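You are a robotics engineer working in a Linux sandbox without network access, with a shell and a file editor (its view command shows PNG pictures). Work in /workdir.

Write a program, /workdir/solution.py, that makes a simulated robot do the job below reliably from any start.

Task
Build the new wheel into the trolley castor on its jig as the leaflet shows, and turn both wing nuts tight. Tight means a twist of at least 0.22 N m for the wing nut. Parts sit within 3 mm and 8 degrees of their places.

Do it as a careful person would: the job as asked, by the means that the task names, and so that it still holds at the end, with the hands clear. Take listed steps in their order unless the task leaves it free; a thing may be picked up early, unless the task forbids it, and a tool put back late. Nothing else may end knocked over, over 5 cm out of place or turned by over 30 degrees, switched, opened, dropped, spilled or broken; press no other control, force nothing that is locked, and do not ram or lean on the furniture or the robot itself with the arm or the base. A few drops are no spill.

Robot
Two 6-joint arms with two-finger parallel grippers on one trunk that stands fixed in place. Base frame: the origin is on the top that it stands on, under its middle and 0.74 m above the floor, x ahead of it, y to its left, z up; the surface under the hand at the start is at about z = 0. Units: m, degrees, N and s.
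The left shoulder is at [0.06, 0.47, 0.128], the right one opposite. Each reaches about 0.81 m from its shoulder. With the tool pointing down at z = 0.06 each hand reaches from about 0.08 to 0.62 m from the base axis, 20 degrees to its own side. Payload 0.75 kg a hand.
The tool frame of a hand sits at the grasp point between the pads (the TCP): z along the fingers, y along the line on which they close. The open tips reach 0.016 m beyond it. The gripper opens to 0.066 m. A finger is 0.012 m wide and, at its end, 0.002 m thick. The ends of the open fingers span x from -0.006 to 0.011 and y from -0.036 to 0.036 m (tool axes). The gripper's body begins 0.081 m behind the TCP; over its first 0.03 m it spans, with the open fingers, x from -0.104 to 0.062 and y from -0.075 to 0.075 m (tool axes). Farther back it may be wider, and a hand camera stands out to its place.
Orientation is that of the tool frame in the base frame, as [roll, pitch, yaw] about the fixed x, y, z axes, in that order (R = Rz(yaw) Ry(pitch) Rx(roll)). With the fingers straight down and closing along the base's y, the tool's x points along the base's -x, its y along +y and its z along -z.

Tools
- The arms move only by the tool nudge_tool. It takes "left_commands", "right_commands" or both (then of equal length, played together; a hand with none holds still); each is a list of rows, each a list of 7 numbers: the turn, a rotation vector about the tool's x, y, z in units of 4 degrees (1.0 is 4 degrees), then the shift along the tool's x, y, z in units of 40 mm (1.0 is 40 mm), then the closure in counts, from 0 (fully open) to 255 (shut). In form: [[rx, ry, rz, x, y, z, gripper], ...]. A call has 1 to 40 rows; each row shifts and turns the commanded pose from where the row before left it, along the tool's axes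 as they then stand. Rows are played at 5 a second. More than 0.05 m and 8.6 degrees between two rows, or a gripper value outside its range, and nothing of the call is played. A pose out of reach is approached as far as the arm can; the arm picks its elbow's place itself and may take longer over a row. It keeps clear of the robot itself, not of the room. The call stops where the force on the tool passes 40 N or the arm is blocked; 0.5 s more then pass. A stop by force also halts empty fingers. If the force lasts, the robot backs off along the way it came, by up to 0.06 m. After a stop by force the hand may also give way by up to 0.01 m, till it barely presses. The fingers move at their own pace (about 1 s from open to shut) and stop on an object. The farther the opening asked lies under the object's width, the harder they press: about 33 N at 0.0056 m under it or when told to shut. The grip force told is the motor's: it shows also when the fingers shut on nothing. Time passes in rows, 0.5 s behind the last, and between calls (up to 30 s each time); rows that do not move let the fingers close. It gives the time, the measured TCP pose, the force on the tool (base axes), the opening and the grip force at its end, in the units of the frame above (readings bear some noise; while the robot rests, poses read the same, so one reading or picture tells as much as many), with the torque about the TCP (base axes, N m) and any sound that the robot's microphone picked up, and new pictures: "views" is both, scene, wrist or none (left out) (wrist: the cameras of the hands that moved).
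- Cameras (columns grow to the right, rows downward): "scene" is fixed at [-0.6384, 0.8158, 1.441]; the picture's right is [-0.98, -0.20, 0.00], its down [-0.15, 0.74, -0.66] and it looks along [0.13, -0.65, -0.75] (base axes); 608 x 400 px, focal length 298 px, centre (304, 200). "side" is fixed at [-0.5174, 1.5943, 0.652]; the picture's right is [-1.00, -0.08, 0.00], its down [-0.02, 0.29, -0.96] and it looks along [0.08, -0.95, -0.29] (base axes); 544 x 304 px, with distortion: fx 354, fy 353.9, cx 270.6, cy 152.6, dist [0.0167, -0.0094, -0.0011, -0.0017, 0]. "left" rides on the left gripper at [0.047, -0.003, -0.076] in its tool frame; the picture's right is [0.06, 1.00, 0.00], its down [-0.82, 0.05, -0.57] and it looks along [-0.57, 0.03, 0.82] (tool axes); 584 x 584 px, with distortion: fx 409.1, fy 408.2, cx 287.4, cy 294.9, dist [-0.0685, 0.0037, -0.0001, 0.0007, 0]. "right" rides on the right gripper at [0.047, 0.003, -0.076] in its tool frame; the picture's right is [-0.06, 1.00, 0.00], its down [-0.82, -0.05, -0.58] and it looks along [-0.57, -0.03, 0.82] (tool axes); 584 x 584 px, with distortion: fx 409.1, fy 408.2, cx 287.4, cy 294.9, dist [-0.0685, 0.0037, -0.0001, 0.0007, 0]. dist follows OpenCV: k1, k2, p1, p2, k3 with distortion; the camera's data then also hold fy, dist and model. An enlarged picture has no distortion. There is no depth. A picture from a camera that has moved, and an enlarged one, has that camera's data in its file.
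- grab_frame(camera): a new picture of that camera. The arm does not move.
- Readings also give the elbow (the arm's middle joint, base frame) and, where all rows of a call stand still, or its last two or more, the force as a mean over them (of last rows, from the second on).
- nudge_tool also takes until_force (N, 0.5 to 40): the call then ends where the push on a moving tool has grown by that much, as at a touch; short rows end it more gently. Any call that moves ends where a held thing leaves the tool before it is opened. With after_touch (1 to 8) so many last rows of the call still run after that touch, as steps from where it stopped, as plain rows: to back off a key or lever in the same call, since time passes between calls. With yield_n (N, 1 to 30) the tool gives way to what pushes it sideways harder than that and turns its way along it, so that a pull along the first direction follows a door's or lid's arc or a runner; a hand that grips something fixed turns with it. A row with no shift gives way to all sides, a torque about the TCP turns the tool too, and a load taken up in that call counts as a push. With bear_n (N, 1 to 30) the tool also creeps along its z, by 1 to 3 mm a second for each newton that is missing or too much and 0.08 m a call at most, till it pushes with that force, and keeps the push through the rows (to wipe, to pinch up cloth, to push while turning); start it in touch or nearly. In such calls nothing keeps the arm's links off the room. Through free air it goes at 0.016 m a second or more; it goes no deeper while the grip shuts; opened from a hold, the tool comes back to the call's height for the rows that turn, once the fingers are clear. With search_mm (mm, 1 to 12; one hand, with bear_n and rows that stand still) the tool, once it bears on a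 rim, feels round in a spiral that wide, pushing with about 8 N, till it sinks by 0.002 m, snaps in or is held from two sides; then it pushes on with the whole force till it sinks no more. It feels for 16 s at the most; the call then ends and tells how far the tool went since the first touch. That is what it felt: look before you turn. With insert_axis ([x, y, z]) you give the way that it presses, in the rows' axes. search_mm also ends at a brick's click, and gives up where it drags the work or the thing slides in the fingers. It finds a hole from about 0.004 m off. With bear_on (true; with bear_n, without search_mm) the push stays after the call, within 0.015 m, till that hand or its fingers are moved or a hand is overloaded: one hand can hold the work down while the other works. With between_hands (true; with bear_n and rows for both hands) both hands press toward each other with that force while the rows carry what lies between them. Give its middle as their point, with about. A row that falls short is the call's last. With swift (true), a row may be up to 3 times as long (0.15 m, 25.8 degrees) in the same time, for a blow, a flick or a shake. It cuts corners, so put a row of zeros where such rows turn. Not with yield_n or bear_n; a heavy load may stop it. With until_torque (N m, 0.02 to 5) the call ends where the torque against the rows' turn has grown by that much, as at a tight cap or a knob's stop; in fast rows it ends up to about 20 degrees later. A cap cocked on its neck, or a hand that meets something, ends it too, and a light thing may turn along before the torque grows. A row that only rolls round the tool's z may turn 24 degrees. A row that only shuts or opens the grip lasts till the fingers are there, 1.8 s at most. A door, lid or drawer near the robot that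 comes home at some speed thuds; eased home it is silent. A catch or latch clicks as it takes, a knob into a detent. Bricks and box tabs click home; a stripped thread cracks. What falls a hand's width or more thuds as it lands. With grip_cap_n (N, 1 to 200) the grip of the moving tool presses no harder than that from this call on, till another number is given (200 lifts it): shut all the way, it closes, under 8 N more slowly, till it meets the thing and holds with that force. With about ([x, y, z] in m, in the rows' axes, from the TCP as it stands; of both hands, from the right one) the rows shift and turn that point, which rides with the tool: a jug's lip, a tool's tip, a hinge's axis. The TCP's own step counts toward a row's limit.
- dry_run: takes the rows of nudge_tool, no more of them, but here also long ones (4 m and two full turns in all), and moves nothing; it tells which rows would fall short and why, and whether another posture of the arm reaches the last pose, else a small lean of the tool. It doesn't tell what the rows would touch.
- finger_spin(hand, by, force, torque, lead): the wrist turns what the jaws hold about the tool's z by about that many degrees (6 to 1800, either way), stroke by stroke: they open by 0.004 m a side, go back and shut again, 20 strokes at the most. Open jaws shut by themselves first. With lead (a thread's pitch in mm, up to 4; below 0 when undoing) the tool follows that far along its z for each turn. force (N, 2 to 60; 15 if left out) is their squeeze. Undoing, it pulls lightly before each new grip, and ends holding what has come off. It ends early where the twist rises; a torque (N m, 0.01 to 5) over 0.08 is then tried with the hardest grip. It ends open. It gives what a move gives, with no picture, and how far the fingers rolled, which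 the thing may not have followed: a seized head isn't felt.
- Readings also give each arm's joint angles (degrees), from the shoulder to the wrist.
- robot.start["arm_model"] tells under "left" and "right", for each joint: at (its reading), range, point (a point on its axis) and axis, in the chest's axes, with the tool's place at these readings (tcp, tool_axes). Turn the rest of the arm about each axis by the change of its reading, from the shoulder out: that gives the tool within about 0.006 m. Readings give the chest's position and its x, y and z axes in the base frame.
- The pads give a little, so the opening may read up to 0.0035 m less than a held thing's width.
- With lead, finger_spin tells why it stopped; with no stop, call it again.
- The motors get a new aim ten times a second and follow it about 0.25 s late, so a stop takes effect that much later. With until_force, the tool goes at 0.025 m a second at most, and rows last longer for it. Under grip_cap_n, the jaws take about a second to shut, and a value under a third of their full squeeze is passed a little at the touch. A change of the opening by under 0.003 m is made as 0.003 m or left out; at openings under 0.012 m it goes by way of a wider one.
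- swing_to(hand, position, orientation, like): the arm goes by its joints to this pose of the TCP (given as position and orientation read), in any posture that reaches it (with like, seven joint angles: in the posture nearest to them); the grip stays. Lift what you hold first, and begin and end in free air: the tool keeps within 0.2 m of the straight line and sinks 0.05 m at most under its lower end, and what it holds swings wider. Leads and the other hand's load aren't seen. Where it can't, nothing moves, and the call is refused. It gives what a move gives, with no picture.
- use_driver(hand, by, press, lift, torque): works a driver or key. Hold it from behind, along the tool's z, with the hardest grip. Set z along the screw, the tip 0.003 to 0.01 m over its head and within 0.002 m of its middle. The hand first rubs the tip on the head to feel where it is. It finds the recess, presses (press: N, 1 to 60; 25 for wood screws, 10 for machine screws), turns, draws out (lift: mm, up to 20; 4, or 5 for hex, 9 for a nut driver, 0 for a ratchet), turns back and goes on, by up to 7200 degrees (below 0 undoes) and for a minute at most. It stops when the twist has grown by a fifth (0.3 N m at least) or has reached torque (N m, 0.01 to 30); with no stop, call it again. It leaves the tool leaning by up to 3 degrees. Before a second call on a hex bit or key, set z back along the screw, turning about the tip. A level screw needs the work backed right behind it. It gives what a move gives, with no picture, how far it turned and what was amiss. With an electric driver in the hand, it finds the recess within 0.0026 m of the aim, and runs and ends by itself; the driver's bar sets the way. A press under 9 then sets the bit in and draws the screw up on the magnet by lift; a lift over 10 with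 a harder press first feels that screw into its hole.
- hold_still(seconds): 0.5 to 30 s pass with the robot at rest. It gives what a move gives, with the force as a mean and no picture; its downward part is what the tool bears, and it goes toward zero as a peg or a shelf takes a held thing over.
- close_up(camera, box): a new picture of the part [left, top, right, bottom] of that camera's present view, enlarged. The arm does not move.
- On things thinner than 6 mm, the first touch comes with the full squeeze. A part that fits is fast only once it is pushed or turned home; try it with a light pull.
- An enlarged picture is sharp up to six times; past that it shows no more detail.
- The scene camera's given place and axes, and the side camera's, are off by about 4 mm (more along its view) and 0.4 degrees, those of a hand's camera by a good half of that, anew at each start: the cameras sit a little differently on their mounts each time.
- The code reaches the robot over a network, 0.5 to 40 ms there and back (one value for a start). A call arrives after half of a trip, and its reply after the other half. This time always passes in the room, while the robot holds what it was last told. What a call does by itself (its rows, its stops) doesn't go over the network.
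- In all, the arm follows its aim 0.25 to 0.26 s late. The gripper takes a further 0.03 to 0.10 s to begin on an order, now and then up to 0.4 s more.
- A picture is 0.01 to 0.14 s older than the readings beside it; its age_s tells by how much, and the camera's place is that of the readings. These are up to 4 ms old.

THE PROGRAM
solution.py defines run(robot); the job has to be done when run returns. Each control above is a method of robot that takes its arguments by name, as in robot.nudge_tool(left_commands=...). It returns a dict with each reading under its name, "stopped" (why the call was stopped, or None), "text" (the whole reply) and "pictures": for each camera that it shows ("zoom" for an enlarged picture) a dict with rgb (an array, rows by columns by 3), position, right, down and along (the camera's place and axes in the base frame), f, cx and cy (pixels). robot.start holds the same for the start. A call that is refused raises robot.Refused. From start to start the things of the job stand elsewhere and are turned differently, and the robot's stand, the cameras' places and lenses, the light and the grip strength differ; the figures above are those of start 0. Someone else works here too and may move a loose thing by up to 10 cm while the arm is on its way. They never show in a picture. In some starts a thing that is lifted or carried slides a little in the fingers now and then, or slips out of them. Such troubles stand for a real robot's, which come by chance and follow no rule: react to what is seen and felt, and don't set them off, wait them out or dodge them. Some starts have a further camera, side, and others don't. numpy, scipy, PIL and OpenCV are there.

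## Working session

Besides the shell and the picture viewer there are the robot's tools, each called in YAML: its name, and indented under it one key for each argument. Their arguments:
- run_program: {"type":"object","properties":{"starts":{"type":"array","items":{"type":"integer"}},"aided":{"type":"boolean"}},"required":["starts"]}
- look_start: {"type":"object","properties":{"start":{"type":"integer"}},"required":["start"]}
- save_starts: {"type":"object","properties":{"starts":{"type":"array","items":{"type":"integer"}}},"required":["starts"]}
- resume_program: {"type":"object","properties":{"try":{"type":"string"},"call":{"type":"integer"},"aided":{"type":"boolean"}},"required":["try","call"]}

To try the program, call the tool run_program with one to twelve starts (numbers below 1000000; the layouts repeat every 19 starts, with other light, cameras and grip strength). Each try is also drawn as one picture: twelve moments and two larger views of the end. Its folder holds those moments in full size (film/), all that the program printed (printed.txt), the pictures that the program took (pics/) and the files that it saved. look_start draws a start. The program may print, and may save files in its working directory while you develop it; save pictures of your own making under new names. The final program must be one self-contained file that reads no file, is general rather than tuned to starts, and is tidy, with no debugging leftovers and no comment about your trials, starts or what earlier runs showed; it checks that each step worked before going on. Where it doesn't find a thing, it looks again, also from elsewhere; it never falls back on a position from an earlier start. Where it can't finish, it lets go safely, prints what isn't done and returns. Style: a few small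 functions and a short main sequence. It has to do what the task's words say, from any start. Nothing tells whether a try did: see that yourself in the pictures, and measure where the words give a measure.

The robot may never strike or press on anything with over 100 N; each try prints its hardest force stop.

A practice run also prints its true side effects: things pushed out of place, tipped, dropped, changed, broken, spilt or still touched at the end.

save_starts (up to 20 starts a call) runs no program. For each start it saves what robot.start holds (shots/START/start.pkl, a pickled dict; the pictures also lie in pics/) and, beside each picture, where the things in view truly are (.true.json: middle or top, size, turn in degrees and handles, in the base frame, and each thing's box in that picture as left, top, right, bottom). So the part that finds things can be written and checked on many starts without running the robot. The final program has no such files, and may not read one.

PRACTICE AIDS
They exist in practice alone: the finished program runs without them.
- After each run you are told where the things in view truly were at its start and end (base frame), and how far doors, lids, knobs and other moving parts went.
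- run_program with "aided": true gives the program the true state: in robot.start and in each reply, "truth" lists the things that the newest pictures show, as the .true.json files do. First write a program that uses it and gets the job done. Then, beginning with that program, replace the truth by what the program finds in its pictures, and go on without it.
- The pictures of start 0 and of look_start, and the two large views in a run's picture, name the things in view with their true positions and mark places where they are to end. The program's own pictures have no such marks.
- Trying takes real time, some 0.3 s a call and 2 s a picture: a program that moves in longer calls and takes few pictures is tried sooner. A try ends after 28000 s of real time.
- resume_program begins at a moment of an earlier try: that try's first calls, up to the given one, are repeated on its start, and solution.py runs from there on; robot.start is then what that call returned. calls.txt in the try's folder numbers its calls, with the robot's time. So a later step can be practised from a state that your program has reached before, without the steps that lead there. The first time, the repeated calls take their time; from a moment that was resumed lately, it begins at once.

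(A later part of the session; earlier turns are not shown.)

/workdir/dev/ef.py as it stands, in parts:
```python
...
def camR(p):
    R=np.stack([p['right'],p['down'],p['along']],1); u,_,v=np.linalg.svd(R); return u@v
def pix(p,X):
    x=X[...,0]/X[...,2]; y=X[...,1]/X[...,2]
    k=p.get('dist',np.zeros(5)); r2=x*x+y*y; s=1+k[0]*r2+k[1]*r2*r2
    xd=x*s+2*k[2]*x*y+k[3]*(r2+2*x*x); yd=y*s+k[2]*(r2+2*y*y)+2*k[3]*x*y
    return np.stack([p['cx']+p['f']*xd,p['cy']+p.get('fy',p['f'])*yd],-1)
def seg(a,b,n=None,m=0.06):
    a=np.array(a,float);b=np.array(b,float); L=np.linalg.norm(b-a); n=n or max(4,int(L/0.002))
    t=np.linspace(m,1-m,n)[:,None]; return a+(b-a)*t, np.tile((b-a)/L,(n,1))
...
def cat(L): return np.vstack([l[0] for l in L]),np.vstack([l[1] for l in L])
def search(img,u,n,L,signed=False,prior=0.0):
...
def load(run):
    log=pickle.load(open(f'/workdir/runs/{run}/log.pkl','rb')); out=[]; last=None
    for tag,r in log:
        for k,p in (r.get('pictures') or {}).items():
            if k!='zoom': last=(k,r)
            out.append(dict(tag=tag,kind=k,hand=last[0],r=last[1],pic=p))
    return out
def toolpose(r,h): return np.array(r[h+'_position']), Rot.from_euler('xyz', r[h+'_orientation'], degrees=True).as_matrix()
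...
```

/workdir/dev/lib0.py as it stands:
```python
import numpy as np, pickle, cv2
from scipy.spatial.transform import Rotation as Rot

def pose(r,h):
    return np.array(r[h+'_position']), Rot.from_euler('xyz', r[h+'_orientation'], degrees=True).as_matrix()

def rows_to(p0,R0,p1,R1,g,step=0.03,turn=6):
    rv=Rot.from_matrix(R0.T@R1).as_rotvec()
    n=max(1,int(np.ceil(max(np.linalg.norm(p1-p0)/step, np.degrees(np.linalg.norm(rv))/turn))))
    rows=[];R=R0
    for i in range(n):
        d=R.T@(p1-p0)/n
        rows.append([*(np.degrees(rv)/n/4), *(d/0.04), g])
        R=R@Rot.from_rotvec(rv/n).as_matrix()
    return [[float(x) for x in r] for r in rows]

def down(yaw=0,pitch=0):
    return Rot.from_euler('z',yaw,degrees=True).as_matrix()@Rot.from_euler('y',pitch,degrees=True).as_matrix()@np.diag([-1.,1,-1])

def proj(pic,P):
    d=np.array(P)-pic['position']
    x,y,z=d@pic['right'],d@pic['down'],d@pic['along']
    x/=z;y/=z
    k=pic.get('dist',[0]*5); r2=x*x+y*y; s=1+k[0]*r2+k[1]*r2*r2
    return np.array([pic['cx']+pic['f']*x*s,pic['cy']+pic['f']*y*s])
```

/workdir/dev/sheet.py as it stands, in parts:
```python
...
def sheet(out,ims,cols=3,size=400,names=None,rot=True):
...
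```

View /workdir/pics/a.png

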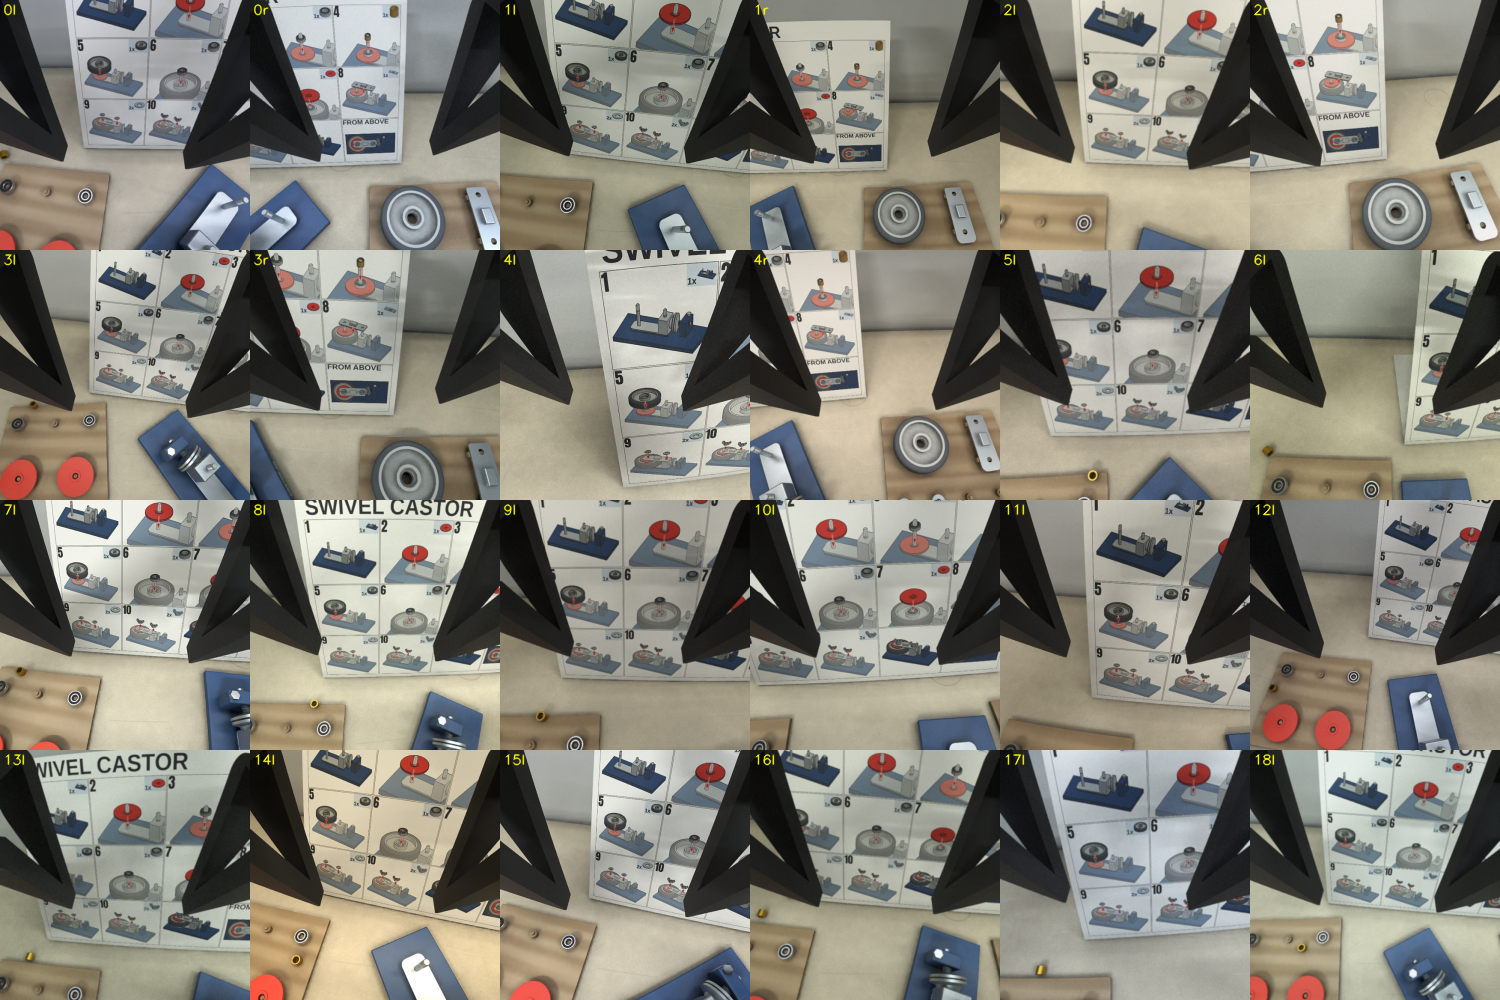

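```bash
cd /workdir; cat dev/lib0.py > solution.py; cat >> solution.py <<'EOF'
def run(robot):
    r=robot.start
    T={t['name']:t for t in r['truth']['things']} if isinstance(r['truth'],dict) else {t['name']:t for t in r['truth']}
    log=[('start',{k:v for k,v in r.items()})]
    rng=np.random.default_rng(1)
    cmd={h:pose(r,h) for h in ('left','right')}
    def go(h,p,R,g=0,views='wrist',tag=''):
        nonlocal r
        p0,R0=cmd[h]; p=np.array(p,float)
        rows=rows_to(p0,R0,p,R,g)
        r=robot.nudge_tool(**{h+'_commands':rows+[[0,0,0,0,0,0,g]]*2},views=views)
        cmd[h]=(p,R)
        if 'reach' in r['text'] or r['stopped']: cmd[h]=pose(r,h); print('short',tag)
        r['cmd']=(h,p,R)
        log.append((tag,r))
    def look(h,P,dist,yaw,pitch,roll,tag):
        R=down(yaw,pitch)@Rot.from_euler('x',roll,degrees=True).as_matrix(); cam=np.array([0.047,0,-0.076]); d=np.array([-np.sin(np.radians(20)),0,np.cos(np.radians(20))])
        go(h,np.array(P)-R@(cam+dist*d),R,tag=tag)
    J=np.array(T['castor fork']['centre']);J[2]=0.03
    go('right',[0.25,-0.28,0.2],down(0,0),views='none')
    for h,s,b in(('left',1,'hub parts board'),('right',-1,'wheel board')):
        for yaw,pitch,roll,dist in ((0,0,0,0.22),(-50,0,0,0.2),(-100,0,0,0.22),(-150,0,0,0.22),(-50,0,0,0.2),(50,0,0,0.22),(-50,0,0,0.2),(-50,-25,0,0.24),(-50,0,0,0.2),(-50,15,0,0.22),(-50,0,0,0.2),(-50,0,20,0.22),(-50,0,0,0.2),(-50,0,-20,0.22),(-50,0,0,0.2),(-50,0,0,0.27)):
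            look(h,J,dist,s*yaw,pitch,s*roll,'jig')
        go(h,[0.25,s*0.25,0.2],down(0,0),views='none')
        B=np.array(T[b]['centre'])
        for yaw,pitch,roll,dist in ((0,0,0,0.26),(-60,0,0,0.26),(-120,0,0,0.26),(60,0,0,0.26),(0,-25,0,0.26),(0,15,0,0.26)):
            look(h,B,dist,s*yaw,pitch,s*roll,'board')
        go(h,[0.42,s*0.42,0.12],down(0,0),views='none')
        for g in (0,60,120,180,215,255,0):
            go(h,[0.42,s*0.42,0.12],down(0,0),g=g,tag='fingers')
        go(h,[0.25,s*0.28,0.2],down(0,0),views='none')
    pickle.dump(log,open('log.pkl','wb'))
EOF
python3 - <<'EOF'
import pickle,numpy as np,sys
sys.path.insert(0,'/workdir/dev')
from ef import *
for v in load('004_start0')[::7]:
    p=v['pic'];pt,Rt=toolpose(v['r'],v['hand']);print(v['hand'],(Rt.T@(p['position']-pt)*1000).round(1),Rot.from_matrix(Rt.T@camR(p)).as_euler('xyz',degrees=True).round(2))
print(type(v['r']['truth']),str(v['r']['truth'])[:300])
EOF
```

```text
left [ 47.6  -4.  -75.9] [-3.509e+01  2.000e-02  8.657e+01]
left [ 48.   -4.1 -76. ] [-3.513e+01  1.000e-02  8.657e+01]
left [ 48.3  -4.1 -75.6] [-3.503e+01  1.000e-02  8.655e+01]
left [ 48.2  -4.2 -75.5] [-3.514e+01 -8.000e-02  8.653e+01]
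left [ 47.6  -4.2 -76. ] [-3.501e+01  2.000e-02  8.660e+01]
left [ 48.   -3.7 -75.8] [-3.512e+01 -4.000e-02  8.659e+01]
right [ 47.   3. -76.] [-3.506e+01  1.000e-02  9.349e+01]
right [ 47.1   2.8 -75.9] [-3.508e+01  4.000e-02  9.351e+01]
right [ 46.9   3.1 -76.1] [-35.07  -0.    93.44]
<class 'list'> [{'name': 'castor fork', 'centre': [0.273, 0.055, 0.041], 'size': [0.22, 0.1, 0.082], 'yaw': 137.0, 'tilt': 0, 'foot_top_z': [0.0, 0.082]}, {'name': 'thread guard', 'centre': [0.235, 0.331, 0.019], 'size': [0.058, 0.058, 0.006], 'yaw': 88.0, 'tilt': 0, 'foot_top_z': [0.016, 0.022]}, {'name': 'thread
```

run_program:
  starts: [2,9,13]
  aided: true

```text
start 2: the program ran to its end; ended at 155 s after 65 calls; force stops 0; side effects: none; picture: runs/005_start2/film.png
truly, at the start (base frame, m): castor fork middle [0.21, 0.028, 0.041], turned 77.0 degrees; thread guard middle [0.178, 0.308, 0.019], turned 96.0 degrees; thread guard middle [0.188, 0.219, 0.019], turned 96.0 degrees; ball bearing middle [0.266, 0.338, 0.02], turned 96.0 degrees; ball bearing middle [0.279, 0.208, 0.02], turned 96.0 degrees; brass spacer middle [0.245, 0.384, 0.007], turned -179.0 degrees; new trolley wheel middle [0.31, -0.191, 0.027], turned 96.0 degrees; fork side plate middle [0.318, -0.311, 0.026], turned 6.0 degrees; wing nut middle [0.153, -0.356, 0.01], turned 120.0 degrees; wheel board middle [0.286, -0.248, 0.01], turned -84.0 degrees; castor leaflet middle [0.486, 0.029, 0.133], turned -86.0 degrees; hub parts board middle [0.228, 0.268, 0.01], turned -84.0 degrees
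truly, at the end (base frame, m): castor fork middle [0.21, 0.028, 0.041], turned 77.0 degrees; thread guard middle [0.178, 0.308, 0.019], turned 96.0 degrees; thread guard middle [0.188, 0.219, 0.019], turned 96.0 degrees; ball bearing middle [0.266, 0.338, 0.02], turned 96.0 degrees; ball bearing middle [0.279, 0.208, 0.02], turned 96.0 degrees; brass spacer middle [0.245, 0.384, 0.007], turned -179.0 degrees; new trolley wheel middle [0.31, -0.191, 0.027], turned 96.0 degrees; fork side plate middle [0.318, -0.311, 0.026], turned 6.0 degrees; flat washer middle [0.217, -0.16, 0.017], turned 96.0 degrees; flat washer middle [0.222, -0.215, 0.017], turned 96.0 degrees; wing nut middle [0.135, -0.304, 0.01], turned 35.0 degrees; wing nut middle [0.153, -0.356, 0.01], turned 120.0 degrees; wheel board middle [0.286, -0.248, 0.01], turned -84.0 degrees; hub parts board middle [0.228, 0.268, 0.01], turned -84.0 degrees; castor leaflet middle [0.486, 0.029, 0.133], turned -86.0 degrees
short jig

start 9: the program ran to its end; ended at 157 s after 65 calls; force stops 0; side effects: none; picture: runs/005_start9/film.png
truly, at the start (base frame, m): castor fork middle [0.228, -0.007, 0.041], turned -86.0 degrees; thread guard middle [0.189, 0.271, 0.019], turned 95.0 degrees; thread guard middle [0.197, 0.182, 0.019], turned 95.0 degrees; ball bearing middle [0.288, 0.17, 0.02], turned 95.0 degrees; brass spacer middle [0.321, 0.23, 0.014], turned -168.0 degrees; new trolley wheel middle [0.309, -0.217, 0.027], turned 94.0 degrees; fork side plate middle [0.312, -0.337, 0.026], turned 4.0 degrees; flat washer middle [0.216, -0.183, 0.017], turned 94.0 degrees; flat washer middle [0.22, -0.238, 0.017], turned 94.0 degrees; castor leaflet middle [0.485, 0.01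, 0.133], turned -89.0 degrees; wheel board middle [0.283, -0.274, 0.01], turned -86.0 degrees; hub parts board middle [0.238, 0.23, 0.01], turned -85.0 degrees
truly, at the end (base frame, m): castor fork middle [0.228, -0.007, 0.041], turned -86.0 degrees; thread guard middle [0.189, 0.271, 0.019], turned 95.0 degrees; thread guard middle [0.197, 0.182, 0.019], turned 95.0 degrees; new trolley wheel middle [0.309, -0.217, 0.027], turned 94.0 degrees; fork side plate middle [0.312, -0.337, 0.026], turned 4.0 degrees; flat washer middle [0.216, -0.183, 0.017], turned 94.0 degrees; flat washer middle [0.22, -0.238, 0.017], turned 94.0 degrees; wing nut middle [0.196, -0.267, 0.013], turned 152.0 degrees; wheel board middle [0.283, -0.274, 0.01], turned -86.0 degrees; hub parts board middle [0.238, 0.23, 0.01], turned -85.0 degrees; castor leaflet middle [0.485, 0.01, 0.133], turned -89.0 degrees

start 13: the program ran to its end; ended at 158 s after 65 calls; force stops 0; side effects: none; picture: runs/005_start13/film.png
truly, at the start (base frame, m): castor fork middle [0.224, -0.002, 0.041], turned -22.0 degrees; thread guard middle [0.217, 0.308, 0.019], turned 88.0 degrees; thread guard middle [0.214, 0.218, 0.019], turned 88.0 degrees; ball bearing middle [0.307, 0.325, 0.02], turned 88.0 degrees; ball bearing middle [0.303, 0.195, 0.02], turned 88.0 degrees; brass spacer middle [0.356, 0.299, 0.007], turned 87.0 degrees; new trolley wheel middle [0.297, -0.191, 0.027], turned 91.0 degrees; fork side plate middle [0.293, -0.311, 0.026], turned 1.0 degrees; castor leaflet middle [0.478, 0.062, 0.133], turned -92.0 degrees; wheel board middle [0.267, -0.247, 0.01], turned -89.0 degrees; hub parts board middle [0.26, 0.262, 0.01], turned -92.0 degrees
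truly, at the end (base frame, m): castor fork middle [0.224, -0.002, 0.041], turned -22.0 degrees; thread guard middle [0.217, 0.308, 0.019], turned 88.0 degrees; thread guard middle [0.214, 0.218, 0.019], turned 88.0 degrees; new trolley wheel middle [0.297, -0.191, 0.027], turned 91.0 degrees; fork side plate middle [0.293, -0.311, 0.026], turned 1.0 degrees; flat washer middle [0.207, -0.152, 0.017], turned 91.0 degrees; flat washer middle [0.207, -0.207, 0.017], turned 91.0 degrees; hub parts board middle [0.26, 0.262, 0.01], turned -92.0 degrees; wheel board middle [0.267, -0.247, 0.01], turned -89.0 degrees; castor leaflet middle [0.478, 0.062, 0.133], turned -92.0 degrees
```

```bash
cd /workdir; cat > dev/t6.py <<'EOF'
import sys; sys.path.insert(0,'/workdir/dev')
from ef import *; from sheet import sheet
A=[v for v in load('005_start2') if v['tag']=='fingers']
print([v['r'][v['hand']+'_grip_width'] for v in A])
ims=[]
for v in A[:6]:
    im=(255*(v['pic']['rgb'][...,::-1]/255.)**0.5).astype(np.uint8); ims.append(im)
sheet('pics/a.png',ims,3,500,rot=False)
EOF
python3 dev/t6.py
```

```text
[0.0661, 0.0501, 0.035, 0.019, 0.0101, 0.0, 0.0661, 0.0661, 0.0501, 0.035, 0.019, 0.0101, 0.0, 0.0658]
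```

View /workdir/pics/a.png

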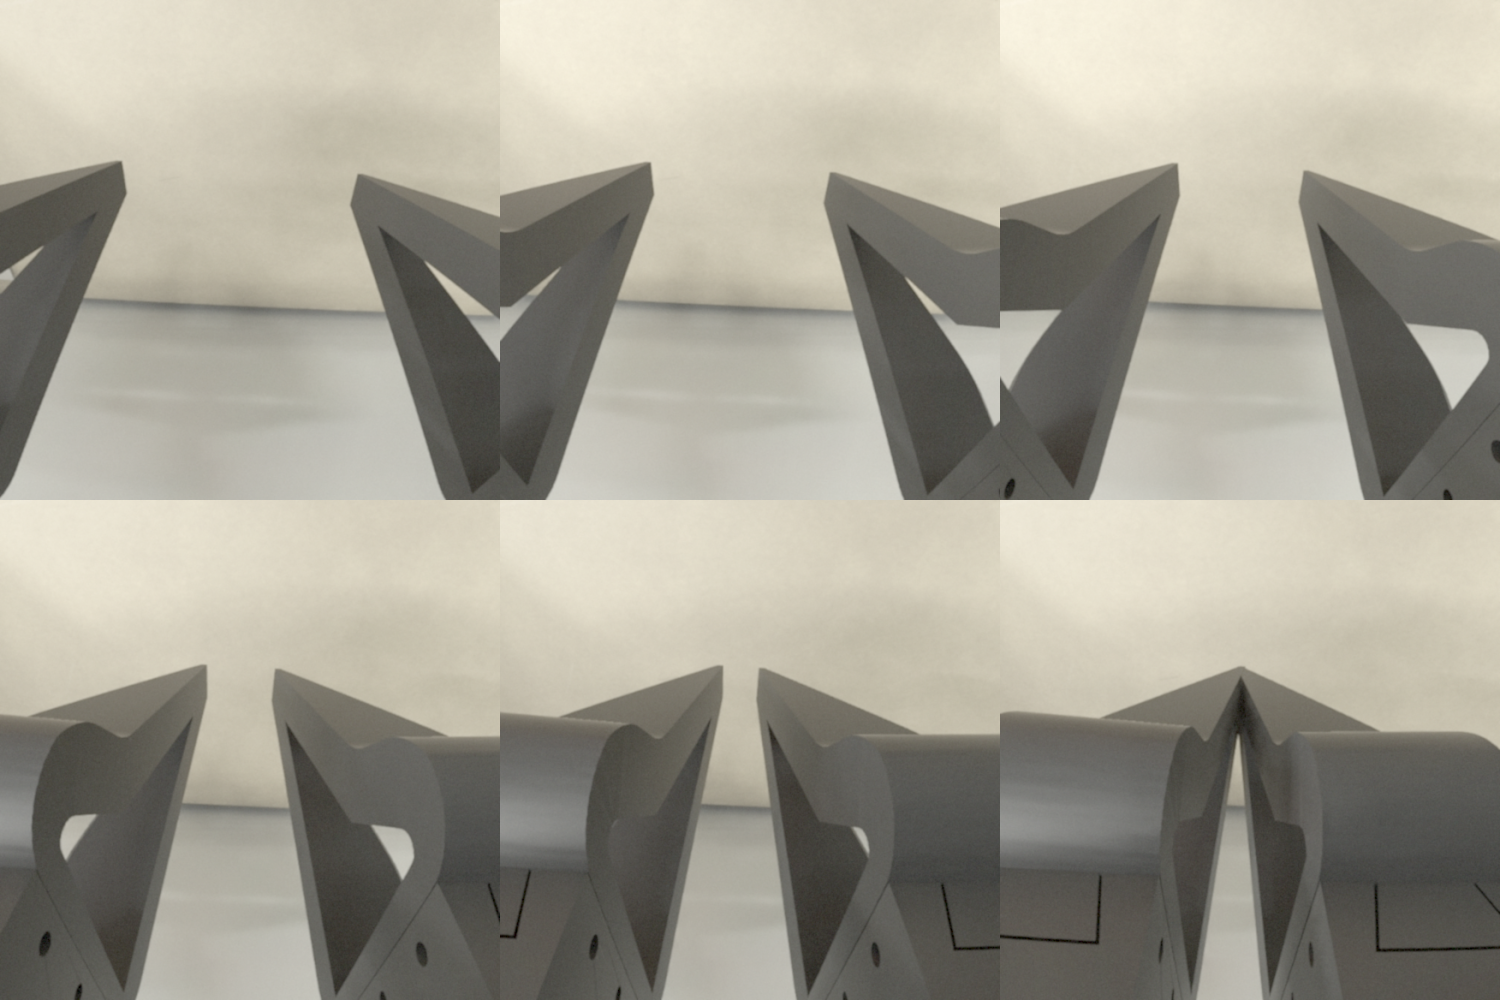

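```bash
cd /workdir; cat > dev/t7.py <<'EOF'
import sys; sys.path.insert(0,'/workdir/dev')
from ef import *; from sheet import sheet
np.set_printoptions(suppress=True,linewidth=200)
NOM={'left':(np.array([0.048,-0.004,-0.0758]),Rot.from_euler('xyz',[-35.08,0,86.57],degrees=True).as_matrix()),'right':(np.array([0.047,0.003,-0.076]),Rot.from_euler('xyz',[-35.08,0,93.47],degrees=True).as_matrix())}
sets=[]
for run in('005_start2','005_start9','005_start13'):
    A=[v for v in load(run) if v['tag']=='fingers']
    for h in NOM: sets.append((run,h,[(v['pic'],v['r'][h+'_grip_width']) for v in A if v['hand']==h][:5]))
for s in range(19):
    st=pickle.load(open(f'shots/{s}/start.pkl','rb'))
    for h in NOM: sets.append((s,h,[(st['pictures'][h],st[h+'_grip_width'])]))
def lines(p):
    """three outline lines a finger, as points on them"""
    g=cv2.GaussianBlur(p['rgb'].astype(np.float32).max(2),(0,0),0.7)
    m=cv2.morphologyEx((g<np.percentile(g,85)*0.42).astype(np.uint8),cv2.MORPH_OPEN,np.ones((3,3)))
    return g,m
# first guess from set 0 by corner picks
def tri(obs,h):
    c,R=NOM[h]
    f=lambda X:np.concatenate([pix(sets[0][2][0][0],(X*[1,s,1]+[0,s*w/2,0]-c)@R)-np.array(u)*584/500 for s,w,u in obs])
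    return least_squares(f,[0,0,0.]).x
A=tri([(-1,.0661,(121,161)),(1,.0661,(359,174)),(-1,.019,(206,165)),(1,.019,(276,169))],'left')
B=tri([(-1,.0661,(126,193)),(1,.0661,(351,204)),(-1,.019,(207,198)),(1,.019,(272,201))],'left')
C=tri([(-1,.0661,(13,480)),(1,.0661,(440,484)),(-1,.019,(143,480)),(1,.019,(321,484))],'left')
print(A*1000,B*1000,C*1000)
def segs(g,w,s):
    # A tip corner at the camera's side, B far tip corner, C up the far inner edge, D up the near outer edge
    A=np.array([g[0],g[1],g[2]]);B=np.array([g[3],g[1],g[2]+g[4]]);C=np.array([g[5],g[6],-30]);A2=np.array([g[7],g[8],g[2]]);D=np.array([g[9],g[10],-10])
    T=lambda X:X*[1,s,1]/1000+[0,s*w/2,0]
    return [seg(T(A),T(B),8,0.15),seg(T(B),T(C),24,0.05),seg(T(A2),T(D),20,0.08)]
G=np.array([A[0]*1000,0,A[2]*1000,B[0]*1000,0,-20,2,A[0]*1000,0.7,16,14.])
# near outer edge from picks
c,R=NOM['left'];p0=sets[0][2][0][0]
off=np.zeros((len(sets),3))
def f0(x):
    g=G.copy();g[[5,6,9,10]]=x[:4];g[[0,2,3]]=x[4:7];g[7]=g[0];o=[]
    for s,w,k,u in[(-1,.0661,1,(13,480)),(1,.0661,1,(440,484)),(-1,.019,1,(143,480)),(1,.019,1,(321,484)),(-1,.0661,2,(0,184)),(1,.0661,2,(499,216)),(-1,.019,2,(30,215)),(1,.019,2,(447,235)),(-1,.0661,2,(119,161)),(1,.0661,2,(361,174)),(-1,.0661,1,(126,193)),(1,.0661,1,(351,204)),(-1,.019,1,(207,198)),(1,.019,1,(272,201)),(-1,.019,2,(204,165)),(1,.019,2,(278,169))]:
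        P=segs(g,w,s)[k][0];q=pix(p0,(P[[0,-1]]-c-[0,x[7]/1000,0])@R);d=q[1]-q[0];d/=np.linalg.norm(d);e=np.array(u)*584/500-q[0];o.append(d[0]*e[1]-d[1]*e[0])
    return np.r_[o,(x[4:7]-G[[0,2,3]])*3]
x=least_squares(f0,np.r_[G[[5,6,9,10,0,2,3]],0]).x;G[[5,6,9,10,0,2,3]]=x[:7];G[7]=G[0];print(G.round(2),x[7])
for it,L in enumerate((25,14,8,4,3,2)):
    M=[]
    for k,(name,h,L_) in enumerate(sets):
        c,R=NOM[h]
        for p,w in L_:
            img=np.log(cv2.GaussianBlur(p['rgb'].astype(np.float32).max(2),(0,0),0.7)+25)
            for s in(-1,1):
                P,T=cat(segs(G,w,s));T=T*np.r_[np.ones(32),-np.ones(20)][:,None]
                t=c+off[k]/1000;u=pix(p,(P-t)@R);d=pix(p,(P+1e-4*T-t)@R)-u;d/=np.linalg.norm(d,axis=1)[:,None];n=np.stack([d[:,1],-d[:,0]],1)*-s
                o,gr=search(np.exp(img) if L<8 else img,u,n,L,True,0.3);M.append((k,p,w,s,u+o[:,None]*n,n,gr>(15 if L<8 else 0.2)))
    def res(g,off):
        o=[]
        for k,p,w,s,q,n,ok in M:
            c,R=NOM[sets[k][1]];P=cat(segs(g,w,s))[0]
            o.append(((pix(p,(P-c-off[k]/1000)@R)-q)*n).sum(1)*ok)
        return np.array(o)
    ks=np.array([m[0] for m in M])
    for inner in range(5):
        r0=res(G,off);J=np.zeros((r0.size,len(G)+off.size))
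        for i in range(len(G)):
            g=G.copy();g[i]+=0.01;J[:,i]=(res(g,off)-r0).ravel()/0.01
        for a in range(3):
            o=off.copy();o[:,a]+=0.01;d=(res(G,o)-r0)/0.01
            for m,k in enumerate(ks): J[m*52:(m+1)*52,len(G)+3*k+a]=d[m]
        w=1/(1+(r0.ravel()/(L/5))**2);H=J.T@(w[:,None]*J);b=-J.T@(w*r0.ravel())
        pr=np.r_[np.ones(len(G))*(1 if it>1 else 1e4),np.ones(off.size)*0.05];H+=np.diag(pr);b[len(G):]-=0.05*off.ravel()
        d=np.linalg.solve(H,b);G+=d[:len(G)];off+=d[len(G):].reshape(-1,3)
    print(L,G.round(2),np.median(np.abs(r0[r0!=0])).round(3),(r0!=0).mean().round(2))
print('mean',off[6:].mean(0).round(2),'left',off[6::2].mean(0).round(2),'right',off[7::2].mean(0).round(2),'std',off[6:].std(0).round(2))
for k in range(6):
    s=int(sets[k][0].split('start')[1]);print(sets[k][:2],off[k].round(2),off[6+2*s+k%2].round(2))
print(off[6:8].round(2))
EOF
python3 dev/t7.py
```

```text
[ 8.75123847  2.15852958 25.02185882] [-1.67712182  1.86990379 24.49496463] [-26.67559331   8.6401058  -48.18549141]
[  9.25   0.    24.82   0.63   0.   -17.57   5.23   9.25   0.7   17.45  12.39] 2.5219795449836253
25 [  9.25   0.31  24.6    0.35  -0.18 -17.94   4.71   9.56   0.8   17.78  12.51] 0.626 0.92
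14 [  9.25   0.21  24.51   0.02  -0.26 -18.04   4.8    9.91   0.92  17.85  12.59] 0.324 0.99
8 [  9.36  -0.01  15.59  -0.72   0.05 -17.47   4.68   9.15   1.65  14.13  13.25] 0.211 0.99
4 [  9.47  -0.08  15.64  -0.9    0.09 -17.47   4.52   8.99   1.92  14.13  12.98] 0.191 0.99
3 [  9.47  -0.08  15.68  -0.9    0.09 -17.47   4.52   8.99   1.92  14.14  13.01] 0.185 0.99
2 [  9.47  -0.08  15.68  -0.9    0.08 -17.47   4.52   8.97   1.99  14.13  13.02] 0.176 0.99
mean [0.11 0.66 0.22] left [-0.22  1.78 -0.14] right [ 0.45 -0.46  0.57] std [1.73 1.69 2.65]
('005_start2', 'left') [-2.92  3.15 -1.26] [-2.87  3.12 -1.47]
('005_start2', 'right') [-0.96  1.41  1.13] [-0.95  1.43  1.12]
('005_start9', 'left') [ 1.66  1.22 -3.28] [ 1.71  1.24 -3.28]
('005_start9', 'right') [-2.75  0.21  1.8 ] [-2.7   0.28  1.69]
('005_start13', 'left') [ 1.14  1.75 -5.06] [ 1.2   1.73 -5.24]
('005_start13', 'right') [-0.44 -1.22 -1.64] [-0.41 -1.19 -1.74]
[[-3.83  0.14  1.91]
 [ 3.6  -0.1  -2.92]]
```

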